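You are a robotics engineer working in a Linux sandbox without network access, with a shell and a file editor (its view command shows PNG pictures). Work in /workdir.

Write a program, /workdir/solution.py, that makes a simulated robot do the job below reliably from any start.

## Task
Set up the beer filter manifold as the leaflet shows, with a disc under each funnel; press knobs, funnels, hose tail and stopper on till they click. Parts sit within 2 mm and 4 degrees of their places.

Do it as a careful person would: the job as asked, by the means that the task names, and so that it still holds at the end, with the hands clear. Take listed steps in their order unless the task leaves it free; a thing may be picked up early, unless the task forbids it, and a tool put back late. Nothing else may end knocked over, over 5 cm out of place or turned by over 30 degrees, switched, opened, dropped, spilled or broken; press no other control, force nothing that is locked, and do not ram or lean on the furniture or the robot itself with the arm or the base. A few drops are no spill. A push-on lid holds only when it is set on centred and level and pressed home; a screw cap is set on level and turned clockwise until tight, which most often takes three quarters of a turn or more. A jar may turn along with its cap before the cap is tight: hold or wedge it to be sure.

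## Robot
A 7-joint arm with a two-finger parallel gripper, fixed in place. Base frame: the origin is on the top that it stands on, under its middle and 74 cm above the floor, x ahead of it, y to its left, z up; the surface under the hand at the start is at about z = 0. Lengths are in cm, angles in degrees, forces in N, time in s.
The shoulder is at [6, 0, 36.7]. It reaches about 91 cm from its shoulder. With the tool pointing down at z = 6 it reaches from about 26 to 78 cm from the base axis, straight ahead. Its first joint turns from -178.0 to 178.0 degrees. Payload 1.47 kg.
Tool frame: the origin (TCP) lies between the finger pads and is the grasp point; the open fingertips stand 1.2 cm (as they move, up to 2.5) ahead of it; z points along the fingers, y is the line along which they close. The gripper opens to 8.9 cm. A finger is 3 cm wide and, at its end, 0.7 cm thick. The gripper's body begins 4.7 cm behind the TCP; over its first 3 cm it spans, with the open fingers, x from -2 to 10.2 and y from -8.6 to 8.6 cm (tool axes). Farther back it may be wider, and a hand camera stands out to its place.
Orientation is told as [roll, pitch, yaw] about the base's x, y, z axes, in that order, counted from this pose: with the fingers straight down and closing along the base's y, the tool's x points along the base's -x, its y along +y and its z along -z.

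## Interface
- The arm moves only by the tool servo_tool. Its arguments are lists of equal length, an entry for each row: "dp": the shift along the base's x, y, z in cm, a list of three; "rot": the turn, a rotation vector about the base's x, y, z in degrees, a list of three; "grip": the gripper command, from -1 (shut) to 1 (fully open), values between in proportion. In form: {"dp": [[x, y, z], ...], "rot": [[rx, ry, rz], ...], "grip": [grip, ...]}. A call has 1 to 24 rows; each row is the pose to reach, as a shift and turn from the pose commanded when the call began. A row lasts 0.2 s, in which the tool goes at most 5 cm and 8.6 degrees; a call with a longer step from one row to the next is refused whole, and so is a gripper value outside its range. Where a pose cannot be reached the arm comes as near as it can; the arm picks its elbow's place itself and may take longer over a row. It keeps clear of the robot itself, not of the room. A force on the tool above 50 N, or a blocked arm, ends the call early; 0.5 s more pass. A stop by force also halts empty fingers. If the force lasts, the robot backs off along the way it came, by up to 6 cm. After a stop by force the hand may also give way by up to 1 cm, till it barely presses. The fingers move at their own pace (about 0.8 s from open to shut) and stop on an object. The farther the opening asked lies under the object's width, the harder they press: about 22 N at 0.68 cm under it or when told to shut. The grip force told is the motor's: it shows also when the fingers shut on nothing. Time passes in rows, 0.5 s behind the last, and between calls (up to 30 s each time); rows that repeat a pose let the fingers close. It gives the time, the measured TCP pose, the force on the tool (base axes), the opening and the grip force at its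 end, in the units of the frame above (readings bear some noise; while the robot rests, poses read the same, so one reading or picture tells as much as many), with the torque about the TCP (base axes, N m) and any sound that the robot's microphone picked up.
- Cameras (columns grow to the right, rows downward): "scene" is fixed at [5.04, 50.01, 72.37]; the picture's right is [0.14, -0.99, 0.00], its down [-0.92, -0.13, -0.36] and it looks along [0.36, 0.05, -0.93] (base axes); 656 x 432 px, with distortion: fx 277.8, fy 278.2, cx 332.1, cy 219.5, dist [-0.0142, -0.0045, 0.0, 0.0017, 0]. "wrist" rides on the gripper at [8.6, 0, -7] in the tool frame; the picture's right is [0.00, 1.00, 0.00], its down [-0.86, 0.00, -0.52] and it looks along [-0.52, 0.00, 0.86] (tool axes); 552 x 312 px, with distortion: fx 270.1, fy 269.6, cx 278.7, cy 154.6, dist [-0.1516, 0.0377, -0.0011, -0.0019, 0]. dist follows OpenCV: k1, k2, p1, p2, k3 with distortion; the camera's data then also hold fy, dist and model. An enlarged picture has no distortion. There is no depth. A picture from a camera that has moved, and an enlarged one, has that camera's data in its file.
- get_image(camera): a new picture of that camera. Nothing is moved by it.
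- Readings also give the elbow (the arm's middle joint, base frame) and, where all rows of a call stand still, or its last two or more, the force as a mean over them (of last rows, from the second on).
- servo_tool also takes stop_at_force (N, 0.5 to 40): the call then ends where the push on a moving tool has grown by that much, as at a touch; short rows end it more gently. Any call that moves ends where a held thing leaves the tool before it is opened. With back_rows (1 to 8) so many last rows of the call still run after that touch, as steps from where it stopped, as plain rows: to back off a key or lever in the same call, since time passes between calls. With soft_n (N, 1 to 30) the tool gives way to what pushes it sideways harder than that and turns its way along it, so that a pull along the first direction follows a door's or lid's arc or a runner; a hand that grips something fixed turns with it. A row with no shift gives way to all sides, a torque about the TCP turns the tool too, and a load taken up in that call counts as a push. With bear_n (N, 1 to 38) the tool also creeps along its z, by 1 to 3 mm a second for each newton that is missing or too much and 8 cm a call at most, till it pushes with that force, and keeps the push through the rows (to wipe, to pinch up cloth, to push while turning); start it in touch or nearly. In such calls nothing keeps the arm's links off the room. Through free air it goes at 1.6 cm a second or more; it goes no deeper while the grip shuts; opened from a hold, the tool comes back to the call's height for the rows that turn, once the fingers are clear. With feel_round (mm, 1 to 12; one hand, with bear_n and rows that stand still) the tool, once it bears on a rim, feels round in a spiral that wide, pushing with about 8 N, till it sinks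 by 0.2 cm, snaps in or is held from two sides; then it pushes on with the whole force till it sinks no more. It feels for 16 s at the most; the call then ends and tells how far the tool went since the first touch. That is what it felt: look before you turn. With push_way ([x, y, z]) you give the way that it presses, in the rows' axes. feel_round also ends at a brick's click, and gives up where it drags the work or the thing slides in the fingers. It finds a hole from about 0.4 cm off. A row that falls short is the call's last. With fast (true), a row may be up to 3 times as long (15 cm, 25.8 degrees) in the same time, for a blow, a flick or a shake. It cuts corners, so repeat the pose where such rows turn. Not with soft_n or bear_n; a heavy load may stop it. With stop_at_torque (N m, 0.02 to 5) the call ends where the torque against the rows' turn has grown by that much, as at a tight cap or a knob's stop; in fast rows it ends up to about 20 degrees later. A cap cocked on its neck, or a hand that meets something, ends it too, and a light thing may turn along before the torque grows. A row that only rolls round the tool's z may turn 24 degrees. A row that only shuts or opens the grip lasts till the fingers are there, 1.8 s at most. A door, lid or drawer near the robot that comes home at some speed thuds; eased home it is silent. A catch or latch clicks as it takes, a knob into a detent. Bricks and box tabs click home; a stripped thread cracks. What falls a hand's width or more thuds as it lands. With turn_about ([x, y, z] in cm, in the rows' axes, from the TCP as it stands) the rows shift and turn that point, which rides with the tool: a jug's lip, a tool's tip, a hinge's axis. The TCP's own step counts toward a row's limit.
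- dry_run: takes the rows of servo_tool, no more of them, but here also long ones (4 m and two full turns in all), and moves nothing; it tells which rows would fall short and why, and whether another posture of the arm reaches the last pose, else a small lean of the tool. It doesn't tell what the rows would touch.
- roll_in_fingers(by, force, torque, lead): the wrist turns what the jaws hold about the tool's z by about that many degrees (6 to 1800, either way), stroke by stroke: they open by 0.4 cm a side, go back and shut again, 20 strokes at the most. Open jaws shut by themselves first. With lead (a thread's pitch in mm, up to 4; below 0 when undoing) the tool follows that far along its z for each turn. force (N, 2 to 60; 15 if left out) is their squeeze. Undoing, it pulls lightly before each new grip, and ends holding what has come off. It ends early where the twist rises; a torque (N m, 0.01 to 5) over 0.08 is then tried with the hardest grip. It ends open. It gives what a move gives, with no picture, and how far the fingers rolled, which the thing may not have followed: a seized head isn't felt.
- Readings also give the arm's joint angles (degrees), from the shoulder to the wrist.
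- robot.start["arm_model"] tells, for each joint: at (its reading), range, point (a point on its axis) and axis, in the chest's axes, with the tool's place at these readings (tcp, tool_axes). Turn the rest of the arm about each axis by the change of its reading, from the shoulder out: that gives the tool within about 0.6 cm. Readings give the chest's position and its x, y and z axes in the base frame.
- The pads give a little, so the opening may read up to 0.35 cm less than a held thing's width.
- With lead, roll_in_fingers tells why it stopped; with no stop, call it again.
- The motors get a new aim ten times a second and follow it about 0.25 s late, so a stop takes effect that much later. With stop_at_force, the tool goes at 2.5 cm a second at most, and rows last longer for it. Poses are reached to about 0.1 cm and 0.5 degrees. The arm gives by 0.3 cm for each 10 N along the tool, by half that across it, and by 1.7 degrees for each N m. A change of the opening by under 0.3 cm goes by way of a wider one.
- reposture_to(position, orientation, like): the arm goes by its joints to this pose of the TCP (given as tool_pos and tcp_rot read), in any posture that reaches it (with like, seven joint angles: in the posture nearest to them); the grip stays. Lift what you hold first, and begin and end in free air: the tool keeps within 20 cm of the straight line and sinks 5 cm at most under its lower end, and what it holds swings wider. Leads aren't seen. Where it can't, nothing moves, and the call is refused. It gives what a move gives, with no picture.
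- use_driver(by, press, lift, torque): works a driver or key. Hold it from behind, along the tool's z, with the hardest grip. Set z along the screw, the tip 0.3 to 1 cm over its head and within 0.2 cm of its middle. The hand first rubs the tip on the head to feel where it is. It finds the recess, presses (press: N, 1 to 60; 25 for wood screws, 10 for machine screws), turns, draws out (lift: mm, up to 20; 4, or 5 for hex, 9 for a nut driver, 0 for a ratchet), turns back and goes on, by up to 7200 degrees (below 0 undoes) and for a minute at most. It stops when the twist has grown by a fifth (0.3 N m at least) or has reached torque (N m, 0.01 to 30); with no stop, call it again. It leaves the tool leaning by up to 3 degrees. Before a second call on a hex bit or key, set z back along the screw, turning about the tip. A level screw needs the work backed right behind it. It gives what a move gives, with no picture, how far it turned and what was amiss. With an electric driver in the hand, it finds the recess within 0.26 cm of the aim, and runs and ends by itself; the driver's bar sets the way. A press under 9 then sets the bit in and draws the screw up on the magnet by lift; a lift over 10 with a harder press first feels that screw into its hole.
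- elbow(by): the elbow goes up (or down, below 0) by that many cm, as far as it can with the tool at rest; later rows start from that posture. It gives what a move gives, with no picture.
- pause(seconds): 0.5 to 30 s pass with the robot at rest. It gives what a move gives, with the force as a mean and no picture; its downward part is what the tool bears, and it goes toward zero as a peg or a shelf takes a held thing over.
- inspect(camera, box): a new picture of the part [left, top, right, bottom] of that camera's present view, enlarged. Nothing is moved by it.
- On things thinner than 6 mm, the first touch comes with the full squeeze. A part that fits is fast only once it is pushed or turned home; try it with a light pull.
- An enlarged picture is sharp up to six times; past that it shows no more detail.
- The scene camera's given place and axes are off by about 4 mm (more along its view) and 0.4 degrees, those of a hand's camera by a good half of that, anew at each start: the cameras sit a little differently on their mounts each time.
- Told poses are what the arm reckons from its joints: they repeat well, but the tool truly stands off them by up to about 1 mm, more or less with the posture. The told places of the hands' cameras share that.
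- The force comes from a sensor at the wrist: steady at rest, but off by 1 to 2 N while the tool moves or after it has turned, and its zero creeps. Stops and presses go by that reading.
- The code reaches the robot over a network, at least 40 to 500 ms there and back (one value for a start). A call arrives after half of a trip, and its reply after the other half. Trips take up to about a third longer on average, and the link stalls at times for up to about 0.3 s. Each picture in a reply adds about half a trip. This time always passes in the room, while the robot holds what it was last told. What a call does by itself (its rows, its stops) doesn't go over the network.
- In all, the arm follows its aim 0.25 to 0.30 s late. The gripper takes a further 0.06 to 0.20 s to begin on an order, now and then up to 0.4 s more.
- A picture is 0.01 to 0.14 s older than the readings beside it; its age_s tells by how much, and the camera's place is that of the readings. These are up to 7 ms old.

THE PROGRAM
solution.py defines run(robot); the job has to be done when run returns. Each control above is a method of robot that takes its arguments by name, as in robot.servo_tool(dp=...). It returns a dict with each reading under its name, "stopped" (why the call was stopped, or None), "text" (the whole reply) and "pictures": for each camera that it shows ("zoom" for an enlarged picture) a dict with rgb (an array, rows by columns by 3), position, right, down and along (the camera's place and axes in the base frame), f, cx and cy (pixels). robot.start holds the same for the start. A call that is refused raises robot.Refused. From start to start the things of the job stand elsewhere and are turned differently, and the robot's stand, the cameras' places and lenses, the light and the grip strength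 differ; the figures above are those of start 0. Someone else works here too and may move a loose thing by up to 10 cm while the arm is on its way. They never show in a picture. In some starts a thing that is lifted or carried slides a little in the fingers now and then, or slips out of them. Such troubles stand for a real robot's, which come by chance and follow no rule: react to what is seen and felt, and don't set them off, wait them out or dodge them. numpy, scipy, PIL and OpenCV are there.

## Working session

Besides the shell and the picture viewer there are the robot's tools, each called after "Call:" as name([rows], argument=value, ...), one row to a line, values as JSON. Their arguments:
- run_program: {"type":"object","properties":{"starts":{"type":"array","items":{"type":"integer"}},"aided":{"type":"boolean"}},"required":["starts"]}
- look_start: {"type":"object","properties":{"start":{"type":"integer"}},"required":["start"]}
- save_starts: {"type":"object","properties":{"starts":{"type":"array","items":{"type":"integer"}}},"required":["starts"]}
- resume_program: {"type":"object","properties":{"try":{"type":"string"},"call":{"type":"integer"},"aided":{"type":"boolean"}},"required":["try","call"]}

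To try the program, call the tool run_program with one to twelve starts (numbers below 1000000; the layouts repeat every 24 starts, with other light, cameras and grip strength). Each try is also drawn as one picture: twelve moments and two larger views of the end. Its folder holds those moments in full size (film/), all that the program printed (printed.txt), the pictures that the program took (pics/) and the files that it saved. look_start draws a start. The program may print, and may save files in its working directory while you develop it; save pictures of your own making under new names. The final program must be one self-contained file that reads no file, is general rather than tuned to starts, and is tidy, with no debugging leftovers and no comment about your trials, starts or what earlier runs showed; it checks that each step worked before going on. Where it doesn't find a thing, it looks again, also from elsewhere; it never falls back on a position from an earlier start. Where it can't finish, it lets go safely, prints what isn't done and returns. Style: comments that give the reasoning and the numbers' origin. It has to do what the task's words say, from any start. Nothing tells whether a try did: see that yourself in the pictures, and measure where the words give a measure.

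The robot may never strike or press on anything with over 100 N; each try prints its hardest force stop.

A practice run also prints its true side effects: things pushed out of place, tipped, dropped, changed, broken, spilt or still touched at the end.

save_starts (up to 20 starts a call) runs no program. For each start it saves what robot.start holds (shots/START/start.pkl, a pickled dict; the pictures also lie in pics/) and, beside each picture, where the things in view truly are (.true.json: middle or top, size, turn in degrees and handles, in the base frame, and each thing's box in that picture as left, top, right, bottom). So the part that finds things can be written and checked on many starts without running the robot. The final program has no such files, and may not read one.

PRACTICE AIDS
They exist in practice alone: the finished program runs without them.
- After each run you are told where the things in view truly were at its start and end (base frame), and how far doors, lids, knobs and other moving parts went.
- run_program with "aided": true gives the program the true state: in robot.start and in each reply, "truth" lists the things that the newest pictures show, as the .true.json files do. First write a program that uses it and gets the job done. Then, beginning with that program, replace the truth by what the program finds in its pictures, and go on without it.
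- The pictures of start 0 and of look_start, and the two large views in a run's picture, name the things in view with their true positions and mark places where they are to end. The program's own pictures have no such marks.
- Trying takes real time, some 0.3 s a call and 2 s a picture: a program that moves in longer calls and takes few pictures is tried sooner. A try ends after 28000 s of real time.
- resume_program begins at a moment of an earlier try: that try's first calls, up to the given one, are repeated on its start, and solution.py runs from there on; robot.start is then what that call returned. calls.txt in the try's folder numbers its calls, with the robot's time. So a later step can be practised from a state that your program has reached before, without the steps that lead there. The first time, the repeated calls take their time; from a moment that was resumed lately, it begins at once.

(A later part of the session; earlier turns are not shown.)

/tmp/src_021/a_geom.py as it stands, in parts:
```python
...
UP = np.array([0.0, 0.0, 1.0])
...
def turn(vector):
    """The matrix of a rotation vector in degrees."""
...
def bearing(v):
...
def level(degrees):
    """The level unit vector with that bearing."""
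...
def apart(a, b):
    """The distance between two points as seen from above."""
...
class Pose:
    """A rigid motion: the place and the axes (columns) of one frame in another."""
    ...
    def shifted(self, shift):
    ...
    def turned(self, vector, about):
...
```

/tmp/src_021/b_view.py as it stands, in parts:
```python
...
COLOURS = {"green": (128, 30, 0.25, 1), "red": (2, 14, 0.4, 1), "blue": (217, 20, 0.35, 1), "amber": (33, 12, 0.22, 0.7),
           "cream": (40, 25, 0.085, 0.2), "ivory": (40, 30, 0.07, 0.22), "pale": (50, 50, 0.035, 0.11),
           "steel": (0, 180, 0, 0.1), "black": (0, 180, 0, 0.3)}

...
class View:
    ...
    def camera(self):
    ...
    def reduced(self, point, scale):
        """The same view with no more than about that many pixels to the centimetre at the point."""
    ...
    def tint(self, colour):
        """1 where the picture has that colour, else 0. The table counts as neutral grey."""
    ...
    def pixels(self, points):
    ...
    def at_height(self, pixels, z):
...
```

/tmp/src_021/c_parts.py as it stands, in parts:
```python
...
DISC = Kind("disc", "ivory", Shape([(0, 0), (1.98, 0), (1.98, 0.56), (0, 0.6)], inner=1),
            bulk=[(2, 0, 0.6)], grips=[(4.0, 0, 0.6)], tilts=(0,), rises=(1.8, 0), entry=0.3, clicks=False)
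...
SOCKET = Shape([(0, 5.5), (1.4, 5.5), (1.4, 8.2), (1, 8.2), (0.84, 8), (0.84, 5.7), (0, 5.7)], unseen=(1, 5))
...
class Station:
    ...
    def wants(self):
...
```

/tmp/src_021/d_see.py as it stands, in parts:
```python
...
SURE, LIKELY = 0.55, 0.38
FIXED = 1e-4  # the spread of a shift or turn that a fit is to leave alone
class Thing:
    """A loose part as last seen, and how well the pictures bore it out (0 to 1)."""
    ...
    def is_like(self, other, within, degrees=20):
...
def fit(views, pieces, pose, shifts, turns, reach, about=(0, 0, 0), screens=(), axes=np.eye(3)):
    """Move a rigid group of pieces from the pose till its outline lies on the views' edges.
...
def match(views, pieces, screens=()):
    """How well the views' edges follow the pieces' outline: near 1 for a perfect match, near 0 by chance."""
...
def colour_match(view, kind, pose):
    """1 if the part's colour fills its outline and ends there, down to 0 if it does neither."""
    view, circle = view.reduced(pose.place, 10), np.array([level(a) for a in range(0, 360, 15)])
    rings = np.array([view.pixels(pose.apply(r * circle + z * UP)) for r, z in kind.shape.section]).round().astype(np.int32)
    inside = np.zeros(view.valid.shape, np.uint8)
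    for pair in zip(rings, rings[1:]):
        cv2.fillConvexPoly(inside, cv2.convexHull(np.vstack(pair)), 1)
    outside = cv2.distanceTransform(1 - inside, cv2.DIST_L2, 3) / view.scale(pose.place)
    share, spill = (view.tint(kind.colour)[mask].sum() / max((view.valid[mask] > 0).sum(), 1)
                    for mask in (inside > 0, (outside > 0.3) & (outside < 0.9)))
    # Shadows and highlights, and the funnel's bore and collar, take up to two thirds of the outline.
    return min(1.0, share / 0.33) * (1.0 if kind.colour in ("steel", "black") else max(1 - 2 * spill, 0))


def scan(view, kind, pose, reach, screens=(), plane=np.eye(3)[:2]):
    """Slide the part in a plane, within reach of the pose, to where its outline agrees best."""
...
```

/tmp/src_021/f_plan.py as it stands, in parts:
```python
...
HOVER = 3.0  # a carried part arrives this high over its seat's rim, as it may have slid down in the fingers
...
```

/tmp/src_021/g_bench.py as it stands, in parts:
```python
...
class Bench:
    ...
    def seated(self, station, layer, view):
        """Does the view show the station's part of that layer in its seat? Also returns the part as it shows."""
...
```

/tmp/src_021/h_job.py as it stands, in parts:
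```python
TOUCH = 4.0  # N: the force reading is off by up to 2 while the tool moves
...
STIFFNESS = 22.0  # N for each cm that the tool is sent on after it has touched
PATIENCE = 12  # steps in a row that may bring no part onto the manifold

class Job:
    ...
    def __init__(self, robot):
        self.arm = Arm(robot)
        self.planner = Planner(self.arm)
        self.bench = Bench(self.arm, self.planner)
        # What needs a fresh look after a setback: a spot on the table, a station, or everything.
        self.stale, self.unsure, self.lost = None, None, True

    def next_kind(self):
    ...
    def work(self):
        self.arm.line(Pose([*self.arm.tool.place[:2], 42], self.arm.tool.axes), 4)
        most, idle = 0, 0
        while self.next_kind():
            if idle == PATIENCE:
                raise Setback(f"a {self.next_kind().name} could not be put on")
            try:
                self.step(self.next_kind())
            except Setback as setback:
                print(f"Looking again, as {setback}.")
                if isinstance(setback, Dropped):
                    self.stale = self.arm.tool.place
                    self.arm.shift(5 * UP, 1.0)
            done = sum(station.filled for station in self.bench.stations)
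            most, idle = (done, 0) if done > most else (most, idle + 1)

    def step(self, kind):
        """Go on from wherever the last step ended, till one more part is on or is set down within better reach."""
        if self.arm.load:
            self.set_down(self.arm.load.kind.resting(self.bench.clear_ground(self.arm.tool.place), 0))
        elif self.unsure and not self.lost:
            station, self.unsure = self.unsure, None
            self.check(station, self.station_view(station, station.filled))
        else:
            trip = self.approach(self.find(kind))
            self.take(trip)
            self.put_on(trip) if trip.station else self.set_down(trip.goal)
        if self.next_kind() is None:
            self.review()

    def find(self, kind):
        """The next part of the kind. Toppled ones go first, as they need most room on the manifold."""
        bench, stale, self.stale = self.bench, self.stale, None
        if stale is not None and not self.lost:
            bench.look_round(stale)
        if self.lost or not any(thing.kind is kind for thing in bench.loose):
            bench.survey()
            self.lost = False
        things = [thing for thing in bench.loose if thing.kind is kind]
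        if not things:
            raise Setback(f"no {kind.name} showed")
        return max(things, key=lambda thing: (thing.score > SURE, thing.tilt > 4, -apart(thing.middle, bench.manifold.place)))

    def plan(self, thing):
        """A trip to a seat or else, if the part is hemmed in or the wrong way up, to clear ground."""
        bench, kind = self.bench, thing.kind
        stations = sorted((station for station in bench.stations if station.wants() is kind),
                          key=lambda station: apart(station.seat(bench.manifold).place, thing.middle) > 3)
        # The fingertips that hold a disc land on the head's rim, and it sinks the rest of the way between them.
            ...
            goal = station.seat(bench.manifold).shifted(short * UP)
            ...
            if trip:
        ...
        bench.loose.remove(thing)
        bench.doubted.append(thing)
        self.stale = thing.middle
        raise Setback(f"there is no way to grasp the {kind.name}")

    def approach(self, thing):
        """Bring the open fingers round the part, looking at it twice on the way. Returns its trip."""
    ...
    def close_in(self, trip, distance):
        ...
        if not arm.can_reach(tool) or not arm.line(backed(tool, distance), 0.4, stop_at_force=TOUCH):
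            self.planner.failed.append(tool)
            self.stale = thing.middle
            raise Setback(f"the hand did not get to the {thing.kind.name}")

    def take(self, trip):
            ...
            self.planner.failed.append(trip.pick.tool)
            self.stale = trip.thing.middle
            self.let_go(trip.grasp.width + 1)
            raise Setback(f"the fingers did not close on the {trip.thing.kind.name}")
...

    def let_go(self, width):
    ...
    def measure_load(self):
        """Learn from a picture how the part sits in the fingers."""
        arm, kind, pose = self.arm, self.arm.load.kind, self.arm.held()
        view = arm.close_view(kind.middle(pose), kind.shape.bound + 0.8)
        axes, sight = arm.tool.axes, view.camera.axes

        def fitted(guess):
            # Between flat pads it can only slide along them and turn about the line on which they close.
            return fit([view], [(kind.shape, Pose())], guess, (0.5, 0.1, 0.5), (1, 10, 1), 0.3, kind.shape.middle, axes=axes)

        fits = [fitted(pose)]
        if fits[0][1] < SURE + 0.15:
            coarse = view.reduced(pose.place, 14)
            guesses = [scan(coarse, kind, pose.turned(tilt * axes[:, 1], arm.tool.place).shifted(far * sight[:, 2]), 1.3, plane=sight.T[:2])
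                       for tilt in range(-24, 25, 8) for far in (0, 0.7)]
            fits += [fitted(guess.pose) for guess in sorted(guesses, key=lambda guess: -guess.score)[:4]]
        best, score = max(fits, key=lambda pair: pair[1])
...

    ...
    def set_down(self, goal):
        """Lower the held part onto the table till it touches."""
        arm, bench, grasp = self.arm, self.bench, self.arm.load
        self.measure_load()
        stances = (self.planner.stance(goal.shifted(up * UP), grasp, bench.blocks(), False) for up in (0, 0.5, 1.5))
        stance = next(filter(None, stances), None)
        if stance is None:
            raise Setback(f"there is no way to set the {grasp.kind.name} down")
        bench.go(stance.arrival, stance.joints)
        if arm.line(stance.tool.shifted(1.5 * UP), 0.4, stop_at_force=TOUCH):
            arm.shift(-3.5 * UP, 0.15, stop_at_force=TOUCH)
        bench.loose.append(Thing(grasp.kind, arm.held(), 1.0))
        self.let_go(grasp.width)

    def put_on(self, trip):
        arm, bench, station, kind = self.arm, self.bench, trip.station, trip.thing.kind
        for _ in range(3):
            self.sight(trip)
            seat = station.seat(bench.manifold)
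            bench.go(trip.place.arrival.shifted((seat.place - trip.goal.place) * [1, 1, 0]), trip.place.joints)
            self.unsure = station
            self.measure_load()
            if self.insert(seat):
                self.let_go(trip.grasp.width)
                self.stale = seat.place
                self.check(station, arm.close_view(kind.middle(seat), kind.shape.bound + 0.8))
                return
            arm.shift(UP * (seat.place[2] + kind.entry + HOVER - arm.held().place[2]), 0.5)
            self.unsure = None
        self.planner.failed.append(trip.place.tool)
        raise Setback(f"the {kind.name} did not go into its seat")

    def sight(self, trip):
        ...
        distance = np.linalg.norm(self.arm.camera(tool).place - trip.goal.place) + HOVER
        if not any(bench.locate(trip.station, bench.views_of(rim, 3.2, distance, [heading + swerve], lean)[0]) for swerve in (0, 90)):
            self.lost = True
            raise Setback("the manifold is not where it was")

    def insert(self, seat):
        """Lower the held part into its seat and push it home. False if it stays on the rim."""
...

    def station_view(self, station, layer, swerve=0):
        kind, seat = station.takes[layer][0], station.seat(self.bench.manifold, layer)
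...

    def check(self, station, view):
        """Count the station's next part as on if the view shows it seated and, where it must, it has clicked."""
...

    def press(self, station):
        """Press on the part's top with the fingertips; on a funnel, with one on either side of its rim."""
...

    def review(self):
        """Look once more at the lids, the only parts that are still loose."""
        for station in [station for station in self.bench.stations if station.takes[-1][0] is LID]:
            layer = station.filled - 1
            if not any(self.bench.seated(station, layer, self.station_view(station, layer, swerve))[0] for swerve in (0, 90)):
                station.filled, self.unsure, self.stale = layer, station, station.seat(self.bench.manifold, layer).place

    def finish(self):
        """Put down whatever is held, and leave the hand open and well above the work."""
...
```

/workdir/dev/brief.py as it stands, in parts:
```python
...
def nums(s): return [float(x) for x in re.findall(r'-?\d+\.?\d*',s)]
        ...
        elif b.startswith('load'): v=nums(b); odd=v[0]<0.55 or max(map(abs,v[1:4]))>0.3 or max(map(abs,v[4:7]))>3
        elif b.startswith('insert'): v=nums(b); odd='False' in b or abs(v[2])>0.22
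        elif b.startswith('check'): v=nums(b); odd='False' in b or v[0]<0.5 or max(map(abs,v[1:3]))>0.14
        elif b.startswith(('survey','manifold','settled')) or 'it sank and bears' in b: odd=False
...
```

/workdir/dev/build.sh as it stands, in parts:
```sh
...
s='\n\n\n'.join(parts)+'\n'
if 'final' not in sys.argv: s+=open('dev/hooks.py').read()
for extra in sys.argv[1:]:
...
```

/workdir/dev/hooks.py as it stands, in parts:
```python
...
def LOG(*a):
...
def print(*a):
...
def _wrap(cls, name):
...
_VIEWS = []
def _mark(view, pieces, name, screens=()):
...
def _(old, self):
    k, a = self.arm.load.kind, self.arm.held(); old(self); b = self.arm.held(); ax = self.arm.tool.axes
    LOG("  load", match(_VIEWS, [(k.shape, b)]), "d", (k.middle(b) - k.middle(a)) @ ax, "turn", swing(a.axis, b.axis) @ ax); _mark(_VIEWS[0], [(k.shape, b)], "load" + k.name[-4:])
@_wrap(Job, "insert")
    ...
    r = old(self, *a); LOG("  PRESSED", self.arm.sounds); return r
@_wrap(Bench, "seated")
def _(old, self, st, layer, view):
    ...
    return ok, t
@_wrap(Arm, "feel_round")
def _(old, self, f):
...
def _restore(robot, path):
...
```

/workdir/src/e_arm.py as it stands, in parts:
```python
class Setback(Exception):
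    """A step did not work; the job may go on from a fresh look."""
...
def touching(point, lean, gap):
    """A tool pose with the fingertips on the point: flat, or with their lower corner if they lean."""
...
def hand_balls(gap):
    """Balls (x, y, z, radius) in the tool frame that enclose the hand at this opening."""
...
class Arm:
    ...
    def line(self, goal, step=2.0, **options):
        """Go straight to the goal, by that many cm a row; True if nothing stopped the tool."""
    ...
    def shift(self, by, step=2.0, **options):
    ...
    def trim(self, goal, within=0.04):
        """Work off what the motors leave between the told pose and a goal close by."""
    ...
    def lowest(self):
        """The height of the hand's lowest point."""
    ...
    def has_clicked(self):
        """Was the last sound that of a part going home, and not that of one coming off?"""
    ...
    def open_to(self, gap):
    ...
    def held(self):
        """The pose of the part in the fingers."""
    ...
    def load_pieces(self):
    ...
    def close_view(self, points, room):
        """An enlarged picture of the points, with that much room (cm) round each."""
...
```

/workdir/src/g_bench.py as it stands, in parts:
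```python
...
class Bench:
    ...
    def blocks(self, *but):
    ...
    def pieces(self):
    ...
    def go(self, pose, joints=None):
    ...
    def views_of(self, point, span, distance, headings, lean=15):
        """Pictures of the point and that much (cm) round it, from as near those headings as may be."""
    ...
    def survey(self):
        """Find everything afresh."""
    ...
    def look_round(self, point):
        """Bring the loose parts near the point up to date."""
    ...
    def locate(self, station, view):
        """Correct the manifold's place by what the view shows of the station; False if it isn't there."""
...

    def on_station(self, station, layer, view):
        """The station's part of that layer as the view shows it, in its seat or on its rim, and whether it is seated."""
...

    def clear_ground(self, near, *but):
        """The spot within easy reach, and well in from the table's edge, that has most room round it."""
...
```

```bash
cd /workdir && python - <<'EOF'
import sys,re; sys.path.insert(0,'dev'); from sub import sub
sub('b_view.py',('''"cream": (40, 25, 0.085, 0.2), "ivory": (40, 30, 0.07, 0.22), "pale": (50, 50, 0.035, 0.11),
           "steel": (0, 180, 0, 0.1), "black": (0, 180, 0, 0.3)}''','''"cream": (40, 25, 0.085, 0.2), "ivory": (40, 30, 0.07, 0.22), "shaded ivory": (40, 30, 0.07, 0.22),
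           "pale": (50, 50, 0.035, 0.11), "steel": (0, 180, 0, 0.1), "black": (0, 180, 0, 0.3)}'''))
sub('d_see.py',('''    share, spill = (view.tint(kind.colour)[mask].sum() / max((view.valid[mask] > 0).sum(), 1)
                    for mask in (inside > 0, (outside > 0.3) & (outside < 0.9)))
''','''    # In the hand's shadow, a disc may be no lighter than what is round it.
    areas = ("shaded ivory" if kind is DISC else kind.colour, inside > 0), (kind.colour, (outside > 0.3) & (outside < 0.9))
    share, spill = (view.tint(colour)[mask].sum() / max((view.valid[mask] > 0).sum(), 1) for colour, mask in areas)
'''))
s=open('src/g_bench.py').read()
a=s.index('    def on_station(self'); b=s.index('    def clear_ground')
s=s[:a]+'''    def on_station(self, station, layer, views):
        """The station's part of that layer as the views show it, in its seat or on its rim, and whether it is seated."""
        kind, seat = station.takes[layer][0], station.seat(self.manifold, layer)
        screens, middle = station.pieces(self.manifold)[:layer + 1] + self.arm.load_pieces(), kind.middle(seat)
        # It may be in, on top of the rim, or caught on one side. The seat's own rings would mislead a fit from one start.
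        caught = [seat.shifted(UP * kind.entry / 2).turned(6 * level(a), middle) for a in range(0, 360, 60)]
        coarse = views[0].reduced(middle, 20)
        guesses = sorted((scan(coarse, kind, pose, 1.5, screens) for pose in [seat, seat.shifted(UP * kind.entry), *caught]),
                         key=lambda guess: -guess.score)
        fits = [fit(views, [(kind.shape, Pose())], pose, [0.5] * 3, [5] * 3, 0.25, kind.shape.middle, screens)
                for pose in [seat] + [guess.pose for guess in guesses[:4]]]
        things = [Thing(kind, pose, score * max(colour_match(view, kind, pose) for view in views)) for pose, score in fits]

        def is_seated(thing):
            # Caught on one side, a part tilts by 5 degrees or more. Its size tells its height only roughly,
            # so its place is read off at the seat's height.
            spot = views[0].at_height(views[0].pixels(thing.middle), middle[2])
            return thing.score > LIKELY and thing.tilt < 2.5 and abs(thing.middle[2] - middle[2]) < kind.entry / 2 and apart(spot, middle) < 0.35

        best = max(things, key=lambda thing: thing.score + 0.06 * is_seated(thing))
        return best, is_seated(best)

    def is_ready(self, station, view):
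        """Does the view show a socket's next seat free, and the part that it is on in its place?"""
        layer = station.filled
        return station.fitting is not SOCKET or (self.on_station(station, layer, [view])[0].score < SURE
                                                 and (layer == 0 or self.on_station(station, layer - 1, [view])[1]))

    def inspect(self, station, layer):
        """Go and look at the station's part of that layer from two sides."""
        kind, seat = station.takes[layer][0], station.seat(self.manifold, layer)
        headings = bearing(self.arm.tool.axes[:, 1]) + np.array([90, 180])
        return self.on_station(station, layer, self.views_of(kind.middle(seat), kind.shape.bound + 1.5, 18 + kind.shape.height / 2, headings))

'''+s[b:]
open('src/g_bench.py','w').write(s)

sub('h_job.py',
('PATIENCE = 12 ','PATIENCE = 16 '),
('''        # What needs a fresh look after a setback: a spot on the table, a station, or everything.
        self.stale, self.unsure, self.lost = None, None, True
''','''        # What needs a fresh look after a setback: spots on the table, stations, or everything.
        self.stale, self.unsure, self.lost = [], [], True
'''),
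('''                    self.stale = self.arm.tool.place
''','''                    self.stale.append(self.arm.tool.place)
'''),
('''        """Go on from wherever the last step ended, till one more part is on or is set down within better reach."""''',
 '''        """Clear up what the last step left in doubt, or else move the next part."""'''),
('''        elif self.unsure and not self.lost:
            station, self.unsure = self.unsure, None
            self.check(station, self.station_view(station, station.filled))
        else:
            trip = self.approach(self.find(kind))
            self.take(trip)
            self.put_on(trip) if trip.station else self.set_down(trip.goal)
        if self.next_kind() is None:
            self.review()
''','''        elif self.lost:
            self.bench.survey()
            self.stale, self.lost = [], False
        elif self.unsure:
            self.examine(self.unsure.pop())
        else:
            self.move(self.find(kind))
        if self.next_kind() is None:
            self.review()

    def move(self, thing):
        trip = self.approach(thing)
        self.take(trip)
        if trip.station:
            self.put_on(trip)
        else:
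            self.set_down(trip.goal)
'''),
('''        bench, stale, self.stale = self.bench, self.stale, None
        if stale is not None and not self.lost:
            bench.look_round(stale)
        if self.lost or not any(thing.kind is kind for thing in bench.loose):
            bench.survey()
            self.lost = False
        things = [thing for thing in bench.loose if thing.kind is kind]
        if not things:
''','''        bench = self.bench
        while self.stale:
            bench.look_round(self.stale.pop())
        if not any(thing.kind is kind for thing in bench.loose):
            bench.survey()
        things = [thing for thing in bench.loose if thing.kind is kind]
        if not things:
            self.unsure = [station for station in bench.stations if station.wants() is kind]
'''),
('''        bench.doubted.append(thing)
        self.stale = thing.middle
        raise Setback(f"there is no way to grasp''','''        bench.doubted.append(thing)
        self.stale.append(thing.middle)
        raise Setback(f"there is no way to grasp'''),
('''            bench.doubted.append(thing)
            self.stale = thing.middle
''','''            bench.doubted.append(thing)
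            self.stale.append(thing.middle)
'''),
('''            self.planner.failed.append(tool)
            self.stale = thing.middle
''','''            self.planner.failed.append(tool)
            self.stale.append(thing.middle)
'''),
('            self.stale = trip.thing.middle\n','            self.stale.append(trip.thing.middle)\n'),
('''        view = arm.close_view(kind.middle(pose), kind.shape.bound + 0.8)
        axes, sight = arm.tool.axes, view.camera.axes

        def fitted(guess):
            # Between flat pads it can only slide along them and turn about the line on which they close.
            return fit([view], [(kind.shape, Pose())], guess, (0.5, 0.1, 0.5), (1, 10, 1), 0.3, kind.shape.middle, axes=axes)

        fits = [fitted(pose)]
        if fits[0][1] < SURE + 0.15:
            coarse = view.reduced(pose.place, 14)
            guesses = [scan(coarse, kind, pose.turned(tilt * axes[:, 1], arm.tool.place).shifted(far * sight[:, 2]), 1.3, plane=sight.T[:2])
                       for tilt in range(-24, 25, 8) for far in (0, 0.7)]
''','''        view = arm.close_view(kind.middle(pose), kind.shape.bound + 0.8).reduced(pose.place, 40)
        axes, sight = arm.tool.axes, view.camera.axes
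        # Between flat pads it can only slide along them and turn about the line on which they close.
        # The pads hide how wide a disc is, and so how far off; it is taken to slide along the fingers.
        spreads, plane, depths = ((FIXED, 0.1, 0.5), axes.T[1:], [0]) if kind is DISC else ((0.5, 0.1, 0.5), sight.T[:2], [0, 0.7])

        def fitted(guess):
            return fit([view], [(kind.shape, Pose())], guess, spreads, (1, 10, 1), 0.3, kind.shape.middle, axes=axes)

        fits = [fitted(pose)]
        if fits[0][1] < SURE + 0.15:
            coarse = view.reduced(pose.place, 14)
            guesses = [scan(coarse, kind, pose.turned(tilt * axes[:, 1], kind.middle(pose)).shifted(far * sight[:, 2]), 1.5, plane=plane)
                       for tilt in range(-24, 25, 8) for far in depths]
'''),
('''        bench.loose.append(Thing(grasp.kind, arm.held(), 1.0))
''','''        bench.loose.append(Thing(grasp.kind, arm.held().shifted(-UP * grasp.kind.lowest(arm.held())), 1.0))
'''),
('''        for _ in range(3):
            self.sight(trip)
''','''        self.unsure.append(station)
        for _ in range(3):
            self.sight(trip)
'''),
('''            self.unsure = station
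            self.measure_load()
            if self.insert(seat):
                self.let_go(trip.grasp.width)
                self.stale = seat.place
                self.check(station, arm.close_view(kind.middle(seat), kind.shape.bound + 0.8))
                return
            arm.shift(UP * (seat.place[2] + kind.entry + HOVER - arm.held().place[2]), 0.5)
            self.unsure = None
''','''            self.measure_load()
            if self.insert(seat):
                self.let_go(trip.grasp.width)
                view = arm.close_view(kind.middle(seat), kind.shape.bound + 0.8)
                if not self.accept(station, bench.on_station(station, station.filled, [view])[1]):
                    raise Setback(f"the {kind.name} is not home")
                return
            arm.shift(UP * (seat.place[2] + kind.entry + HOVER - arm.held().place[2]), 0.5)
'''),
('''        if not any(bench.locate(trip.station, bench.views_of(rim, 3.2, distance, [heading + swerve], lean)[0]) for swerve in (0, 90)):
            self.lost = True
            raise Setback("the manifold is not where it was")
''','''        views = (bench.views_of(rim, 3.2, distance, [heading + swerve], lean)[0] for swerve in (0, 90))
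        if not any(bench.locate(trip.station, view) and bench.is_ready(trip.station, view) for view in views):
            self.lost = True
            raise Setback(f"the {trip.station.name} is not as it was left")
'''))
s=open('src/h_job.py').read()
a=s.index('    def station_view(self'); b=s.index('    def press(self')
s=s[:a]+'''    def accept(self, station, is_seated):
        """Count the station's next part as on if it is seated and, where it must, has clicked."""
        is_home = is_seated and (self.arm.has_clicked() or not station.wants().clicks)
        if is_home:
            station.filled += 1
            self.unsure = [other for other in self.unsure if other is not station]
            self.arm.sounds.clear()
        return is_home

    def examine(self, station):
        """Find out what a setback has left on the station, and put it right."""
        bench, kind, layer = self.bench, station.wants(), station.filled
        seat, (seen, is_seated) = station.seat(bench.manifold), bench.inspect(station, layer)
        bench.loose = [thing for thing in bench.loose if not thing.is_like(seen, 1.5)]
        if seen.score < LIKELY:
            self.stale.append(seat.place)
            if layer and not bench.inspect(station, layer - 1)[1]:
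                station.filled -= 1
                self.unsure.append(station)
            return
        if self.accept(station, is_seated):
            return
        if kind is DISC or apart(seen.pose.place, seat.place) < 0.4:
            self.unsure.append(station)
            self.square_up(station) if kind is DISC else self.press(station)
            seen, is_seated = bench.inspect(self.unsure.pop(), layer)
        if not self.accept(station, is_seated):
            bench.loose.append(seen)
            self.move(seen)

    def square_up(self, station):
        """Centre a disc that lies on the head's rim, by closing the fingers round it from two sides in turn."""
        arm, seat = self.arm, station.seat(self.bench.manifold).place
        wide, snug = 7.5, 2 * DISC.shape.radius + 0.08
        tools = [touching(seat + UP * (DISC.entry + 0.2), 0, snug).turned(UP * a, seat) for a in range(0, 360, 10)]
        for _ in range(2):
            stance = self.planner.best([[tool, tool.shifted(3 * UP)] for tool in tools], np.vstack([hand_balls(wide), hand_balls(snug)]),
                                       self.bench.blocks(station), 0.0)
            if stance is None:
                return
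            arm.open_to(wide)
            self.bench.go(stance.arrival, stance.joints)
            if arm.line(stance.tool, 0.4, stop_at_force=TOUCH):
                arm.trim(stance.tool)
                for gap in (5.5, snug, wide):
                    arm.open_to(gap)
            arm.line(stance.arrival, 1.0)
            tools = [tool for tool in tools if abs(tool.axes[:, 1] @ stance.tool.axes[:, 1]) < 0.4]

'''+s[b:]
a=s.index('            layer = station.filled - 1\n'); b=s.index('    def finish(self')
s=s[:a]+'''            if not self.bench.inspect(station, station.filled - 1)[1]:
                station.filled -= 1
                self.unsure.append(station)

'''+s[b:]
open('src/h_job.py','w').write(s)

h=open('dev/hooks.py').read()
a=h.index('@_wrap(Bench, "seated")'); b=h.index('@_wrap(Arm, "feel_round")')
h=h[:a]+'''@_wrap(Bench, "on_station")
def _(old, self, st, layer, views):
    t, ok = old(self, st, layer, views); kind, mid, v = t.kind, t.kind.middle(st.seat(self.manifold, layer)), views[0]
    what = "check" if not self.arm.load else "free" if layer == st.filled else "below"
    LOG("  " + what, kind.name, ok, t.score, "dz", t.middle[2] - mid[2], "off", apart(v.at_height(v.pixels(t.middle), mid[2]), mid), "tilt", t.tilt, "views", len(views))
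    if what != "free": _mark(v, [(kind.shape, t.pose)], what + kind.name[-4:], st.pieces(self.manifold)[:layer + 1])
    return t, ok
@_wrap(Job, "square_up")
def _(old, self, *a):
    r = old(self, *a); LOG("  SQUARED"); return r
'''+h[b:]
h=h.replace('''LOG("  load", match(_VIEWS, [(k.shape, b)])''','''LOG("  load", match([_VIEWS[0].reduced(a.place, 40)], [(k.shape, b)])''')
open('dev/hooks.py','w').write(h)
b=open('dev/brief.py').read()
b=b.replace("""elif b.startswith('check'): v=nums(b); odd='False' in b or v[0]<0.5 or max(map(abs,v[1:3]))>0.14""",
"""elif b.startswith(('check','below')): v=nums(b); odd='False' in b or v[0]<0.55 or v[2]>0.22 or v[3]>1.6 or abs(v[1])>(0.08 if 'disc' in b else 0.25)
        elif b.startswith('free'): v=nums(b); odd=v[0]>0.35""").replace("odd='False' in b or abs(v[2])>0.22","odd='False' in b or abs(v[2]+1.25*('disc' in plan))>0.22")
open('dev/brief.py','w').write(b)
EOF
cat > dev/x5.py <<'EOF'
def experiment(robot):
    job = _restore(robot, "/workdir/runs/021_start4/state418.pkl")
    job.stale, job.unsure = [], []
    try:
        job.work()
    except Setback as setback:
        print(f"Stopped, as {setback}.")
    job.finish()
EOF
dev/build.sh dev/x5.py; grep -n "def work" -A4 src/h_job.py
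```

```text
1837 lines
21:    def work(self):
22-        self.arm.line(Pose([*self.arm.tool.place[:2], 42], self.arm.tool.axes), 4)
23-        most, idle = 0, 0
24-        while self.next_kind():
25-            if idle == PATIENCE:
```

Call:
resume_program(try="021_start4", call=418)

```text
start 4: the program ran to its end; ended at 1572 s after 661 calls; force stops 0; side effects: none; picture: runs/022_start4/film.png
truly, at the start (base frame, cm): filter manifold middle [28.9, 12.0, 4.1], turned -84.0 degrees; filter head middle [27.3, -13.3, 2.0], turned 80.0 degrees; sintered disc middle [33.1, -14.8, 2.1], turned -84.0 degrees; funnel lid middle [25.5, 41.4, 1.4], turned 143.0 degrees; filter head middle [9.9, -25.2, 2.7], turned -88.0 degrees; sintered disc middle [33.9, -22.7, 2.1], turned -84.0 degrees; funnel lid middle [51.1, 42.6, 1.4], turned -26.0 degrees; filter head middle [39.1, -43.3, 2.7], turned 26.0 degrees; sintered disc middle [34.7, -30.7, 2.1], turned -84.0 degrees; funnel lid middle [37.9, 63.5, 1.4], turned 116.0 degrees; filter funnel middle [12.3, 36.6, 3.4], turned -21.0 degrees; valve knob middle [42.7, 31.6, 1.0], turned -17.0 degrees; filter funnel middle [1.1, 36.5, 3.4], turned 94.0 degrees; valve knob middle [34.5, 45.4, 1.0], turned 104.0 degrees; filter funnel middle [11.4, 58.4, 3.4], turned 75.0 degrees; valve knob middle [41.3, 20.0, 1.0], turned 72.0 degrees
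truly, at the end (base frame, cm): filter manifold middle [28.8, 12.0, 4.1], turned -84.0 degrees; funnel lid middle [28.0, 21.6, 17.6], turned 122.0 degrees; funnel lid middle [28.9, 12.1, 17.6], turned 3.0 degrees; funnel lid middle [29.9, 2.7, 17.6], turned 62.0 degrees; filter funnel middle [29.9, 2.7, 13.5], turned 78.0 degrees; valve knob middle [23.8, 11.5, 5.8], turned 35.0 degrees; filter funnel middle [28.0, 21.5, 13.5], turned 46.0 degrees; valve knob middle [24.8, 2.1, 5.8], turned 81.0 degrees; filter funnel middle [28.9, 12.1, 13.5], turned 123.0 degrees; valve knob middle [22.9, 21.0, 5.8], turned 145.0 degrees; hose tail middle [30.5, -3.4, 7.5], turned 62.0 degrees; end stopper middle [27.4, 27.5, 6.6], turned 11.0 degrees; fitting holder middle [44.0, -17.0, 1.3], turned -90.0 degrees; manifold leaflet middle [61.3, 14.0, 13.3], turned -92.0 degrees; filter head holder middle [21.5, -20.6, 1.8], turned -92.0 degrees; disc rest middle [33.9, -22.7, 0.9], turned -84.0 degrees
Looking again, as the left socket is not as it was left.
Looking again, as the middle socket is not as it was left.
Looking again, as there is no way to grasp the disc.
Looking again, as no disc showed.
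Looking again, as the right socket is not as it was left.
```

```bash
cd /workdir && cut -c1-190 runs/022_start4/log.txt | grep -v -E "  look 0|took err|found " | head -150
```

```text
[ 332  638s #419] PLAN funnel [12.21, 36.49, 0.0] t0 -> left socket a0 w5.6 tip [0.0, 4.3] gaps 6.13 4.81
[ 346  662s #435]   seat False 0.35 d [0.0, 0.0]
[ 350  666s #438]   seat True 0.51 d [-0.01, 0.05]
[ 351  666s #438]   free funnel False -0.0 dz -0.66 off 0.1 tilt 0.53 views 1
[ 351  666s #438]   below disc False 0.9 dz 0.26 off 0.96 tilt 8.76 views 1
[ 351  666s #438] PRINT Looking again, as the left socket is not as it was left.
[ 352  666s #439]   load 0.9 d [0.03, 0.0, -0.23] turn [-0.02, -0.12, -0.0]
[ 364  686s #448] survey
[ 368  694s #454]     settled [-0.13, -0.08, 0.1]
[ 374  704s #464]     settled [-0.08, -0.07, -0.04]
[ 378  711s #471]     settled [0.01, -0.1, -0.06]
[ 380  714s #475]     settled [0.03, -0.08, 0.01]
[ 384  721s #482]     settled [0.1, -0.06, 0.01]
[ 386  724s #485]     settled [0.09, -0.03, 0.0]
[ 388  727s #489]     settled [0.12, 0.01, -0.03]
[ 395  731s #494]   manifold [28.91, 12.0, 0.0] -84.37 rig [-0.17, -0.13, -0.04] [-0.05, 0.1, 0.25] racks 8
[ 399  742s #497]     settled [0.12, -0.01, 0.0]
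[ 405  752s #503]   check funnel False 0.0 dz 0.14 off 0.06 tilt 1.1 views 2
[ 410  759s #509]   check disc False 0.86 dz 0.25 off 0.84 tilt 4.98 views 2
[ 415  768s #516]   check disc False 0.91 dz 0.29 off 0.84 tilt 11.06 views 2
[ 425  790s #530]   SQUARED
[ 430  798s #536]   check disc True 0.95 dz 0.0 off 0.1 tilt 2.04 views 2
[ 438  810s #545] look_round [27.98, 21.45, 10.1] gone [] new []
[ 439  810s #545] PLAN funnel [1.08, 36.39, 0.0] t0 -> left socket a0 w5.6 tip [0.0, 4.3] gaps 5.92 5.44
[ 458  837s #563]   seat True 0.64 d [-0.02, 0.1]
[ 459  837s #563]   free funnel False 0.0 dz -0.04 off 0.02 tilt 0.12 views 1
[ 459  837s #563]   below disc True 0.93 dz -0.04 off 0.04 tilt 0.8 views 1
[ 462  841s #566]   load 0.86 d [-0.05, 0.02, 0.05] turn [-0.42, -0.24, -0.0]
[ 469  850s #572]   insert True [0.04, 0.01, -0.02] F [0.52, 0.47, -0.5] ['snap']
[ 472  853s #575]   check funnel True 0.92 dz 0.02 off 0.05 tilt 0.24 views 1
[ 473  853s #575] PLAN funnel [11.39, 58.35, 0.0] t0 -> middle socket a0 w5.6 tip [0.0, 4.3] gaps 15.62 4.31
[ 489  879s #590]     settled [0.0, 0.08, 0.0]
[ 489  879s #591]   seat True 0.54 d [0.09, 0.02]
[ 490  879s #591]   free funnel False 0.0 dz 0.1 off 0.11 tilt 2.13 views 1
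[ 490  879s #591]   below disc False 0.82 dz 0.24 off 0.24 tilt 0.94 views 1
[ 495  884s #594]   seat True 0.46 d [-0.0, -0.03]
[ 495  884s #594]   free funnel False 0.0 dz -0.15 off 0.04 tilt 0.6 views 1
[ 495  884s #594]   below disc False 0.81 dz 0.19 off 0.41 tilt 5.74 views 1
[ 495  884s #594] PRINT Looking again, as the middle socket is not as it was left.
[ 496  884s #595]   load 0.9 d [0.02, 0.02, 0.08] turn [-0.28, -0.16, 0.0]
[ 508  902s #603] survey
[ 520  919s #619]     settled [-0.03, 0.08, 0.01]
[ 542  946s #647]     settled [0.1, -0.04, 0.02]
[ 547  946s #649]   manifold [28.95, 12.04, 0.0] -84.25 rig [-0.17, -0.13, -0.04] [-0.05, 0.1, 0.25] racks 8
[ 557  966s #659]   check funnel False -0.0 dz 0.05 off 0.01 tilt 0.82 views 2
[ 563  973s #665]   check disc False 0.98 dz 0.26 off 0.42 tilt 1.59 views 2
[ 572  989s #675]   check disc False 0.93 dz 0.17 off 0.42 tilt 4.26 views 2
[ 585 1016s #694]   SQUARED
[ 592 1028s #702]   check disc False 0.89 dz 0.04 off 0.08 tilt 6.3 views 2
[ 610 1028s #702] PRINT Looking again, as there is no way to grasp the disc.
[ 626 1058s #711] look_round [28.91, 12.11, 10.92] gone [] new []
[ 638 1075s #721] look_round [28.95, 12.04, 10.1] gone [] new []
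[ 638 1075s #721] survey
[ 652 1094s #735]     settled [-0.11, 0.05, 0.0]
[ 657 1100s #742]     settled [-0.07, 0.1, -0.01]
[ 665 1110s #752]     settled [0.06, 0.13, 0.01]
[ 668 1113s #756]     settled [0.09, 0.1, 0.0]
[ 673 1120s #763]     settled [0.07, -0.01, 0.06]
[ 681 1122s #768]   manifold [28.94, 12.07, 0.0] -84.21 rig [-0.17, -0.13, -0.04] [-0.05, 0.1, 0.25] racks 8
[ 681 1122s #768] PRINT Looking again, as no disc showed.
[ 692 1143s #777]   check disc True 0.97 dz -0.06 off 0.03 tilt 0.96 views 2
[ 692 1143s #777] PLAN funnel [7.33, 37.98, 0.0] t0 -> middle socket a0 w5.6 tip [0.0, 4.3] gaps 9.13 5.15
[ 717 1176s #800]   seat True 0.76 d [0.02, 0.0]
[ 717 1176s #800]   free funnel False 0.0 dz -0.15 off 0.06 tilt 2.1 views 1
[ 717 1176s #800]   below disc True 0.99 dz -0.06 off 0.03 tilt 1.23 views 1
[ 721 1180s #803]   load 0.85 d [-0.06, 0.02, -0.05] turn [-0.0, -0.29, -0.0]
[ 729 1188s #809]   insert True [0.01, -0.04, -0.03] F [-0.19, 0.21, -0.8] ['snap']
[ 732 1192s #812]   check funnel True 0.9 dz 0.06 off 0.07 tilt 0.08 views 1
[ 733 1192s #812] PLAN funnel [4.64, -37.86, 0.0] t0 -> right socket a0 w5.6 tip [0.0, 4.3] gaps 11.14 4.37
[ 752 1219s #830]   seat True 0.55 d [-0.03, 0.05]
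[ 753 1219s #830]   free funnel False 0.0 dz -0.23 off 0.06 tilt 0.73 views 1
[ 753 1219s #830]   below disc False 0.91 dz 0.29 off 0.82 tilt 8.77 views 1
[ 757 1224s #833]   seat True 0.44 d [0.0, -0.0]
[ 757 1224s #833]   free funnel False 0.0 dz 0.02 off 0.12 tilt 1.46 views 1
[ 757 1224s #833]   below disc False 0.83 dz 0.23 off 0.79 tilt 8.42 views 1
[ 757 1224s #833] PRINT Looking again, as the right socket is not as it was left.
[ 758 1224s #834]   load 0.81 d [0.02, -0.02, -0.01] turn [0.2, -0.33, 0.0]
[ 767 1239s #840] survey
[ 771 1246s #847]     settled [-0.1, 0.02, -0.03]
[ 780 1259s #861]     settled [-0.04, -0.11, 0.01]
[ 784 1266s #868]     settled [0.02, -0.1, -0.01]
[ 799 1283s #887]   manifold [28.9, 12.04, 0.0] -84.16 rig [-0.17, -0.13, -0.04] [-0.05, 0.1, 0.25] racks 8
[ 809 1301s #895]   check funnel False -0.0 dz -0.05 off 0.11 tilt 0.3 views 2
[ 815 1309s #901]   check disc False 0.85 dz 0.27 off 0.64 tilt 11.6 views 2
[ 819 1316s #906]     settled [-0.02, 0.02, -0.11]
[ 820 1316s #907]   check disc False 0.82 dz 0.36 off 0.68 tilt 1.35 views 2
[ 837 1346s #925]   SQUARED
[ 842 1355s #933]   check disc True 0.97 dz -0.04 off 0.05 tilt 2.24 views 2
[ 851 1372s #943] look_round [29.87, 2.59, 10.1] gone [] new []
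[ 852 1372s #943] PLAN funnel [39.46, -37.18, 0.0] t0 -> right socket a0 w5.6 tip [0.0, 4.3] gaps 11.05 5.29
[ 855 1378s #947]     settled [0.16, 0.05, 0.09]
[ 866 1397s #958]     settled [0.03, -0.05, 0.07]
[ 867 1397s #959]   seat True 0.78 d [0.01, 0.09]
[ 868 1397s #959]   free funnel False 0.0 dz 0.23 off 0.13 tilt 1.82 views 1
[ 868 1397s #959]   below disc True 0.95 dz -0.04 off 0.02 tilt 0.7 views 1
[ 871 1400s #962]   load 0.84 d [0.07, -0.0, -0.02] turn [-0.02, -0.06, 0.0]
[ 878 1409s #968]   insert True [0.01, -0.04, -0.04] F [0.59, 0.3, -0.6] ['snap']
[ 881 1413s #971]   check funnel True 0.9 dz 0.04 off 0.07 tilt 0.18 views 1
[ 881 1413s #971] PLAN lid [25.42, 41.35, 0.0] t0 -> left socket a0 w1.6 tip [0.0, 1.15] gaps 5.16 4.35
[ 884 1422s #976]     settled [0.01, -0.15, 0.0]
[ 896 1440s #989]   seat True 0.93 d [0.01, -0.08]
[ 896 1440s #989]   free lid False 0.0 dz -0.59 off 0.07 tilt 0.3 views 1
[ 897 1440s #989]   below funnel True 0.94 dz 0.04 off 0.02 tilt 0.38 views 1
[ 899 1444s #992]   load 0.76 d [-0.03, 0.01, -0.02] turn [-0.15, -0.05, -0.0]
[ 904 1449s #995]   insert True [-0.01, -0.09, 0.01] F [-0.05, 0.22, -0.4] []
[ 908 1453s #998]   check lid True 0.61 dz -0.06 off 0.03 tilt 0.31 views 1
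[ 908 1453s #998] PLAN lid [50.99, 42.52, 0.0] t0 -> middle socket a0 w1.6 tip [0.0, 1.15] gaps 4.33 4.43
[ 923 1478s #1014]     settled [0.05, 0.05, 0.04]
[ 924 1478s #1015]   seat True 0.91 d [-0.01, -0.02]
[ 924 1478s #1015]   free lid False 0.0 dz -0.53 off 0.03 tilt 1.47 views 1
[ 924 1478s #1015]   below funnel True 0.91 dz 0.05 off 0.0 tilt 0.07 views 1
[ 927 1481s #1018]   load 0.75 d [-0.04, -0.0, 0.01] turn [-0.04, 0.14, -0.0]
[ 933 1489s #1023]   insert True [-0.02, -0.06, -0.0] F [0.58, 0.2, -0.2] []
[ 936 1492s #1026]   check lid True 0.72 dz 0.01 off 0.04 tilt 0.41 views 1
[ 937 1492s #1026] PLAN lid [37.9, 63.49, 0.0] t0 -> right socket a0 w1.6 tip [0.0, 1.15] gaps 22.44 4.99
[ 953 1522s #1043]     settled [0.05, 0.05, 0.04]
[ 954 1522s #1044]   seat True 0.9 d [0.04, 0.06]
[ 954 1522s #1044]   free lid False 0.01 dz 0.12 off 0.26 tilt 7.97 views 1
[ 955 1522s #1044]   below funnel True 0.91 dz 0.06 off 0.01 tilt 0.15 views 1
[ 957 1525s #1047]   load 0.75 d [-0.03, -0.01, 0.03] turn [0.04, -0.02, -0.0]
[ 966 1535s #1053]   insert True [-0.02, -0.03, 0.04] F [0.2, 0.02, -0.9] []
[ 970 1538s #1056]   check lid True 0.71 dz 0.02 off 0.03 tilt 0.47 views 1
[ 976 1548s #1063]   check lid True 0.88 dz 0.09 off 0.01 tilt 0.81 views 2
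[ 982 1558s #1070]   check lid True 0.86 dz 0.07 off 0.04 tilt 0.7 views 2
[ 987 1565s #1076]   check lid True 0.79 dz 0.07 off 0.03 tilt 0.18 views 2
[ 989 1572s #1078] END
```

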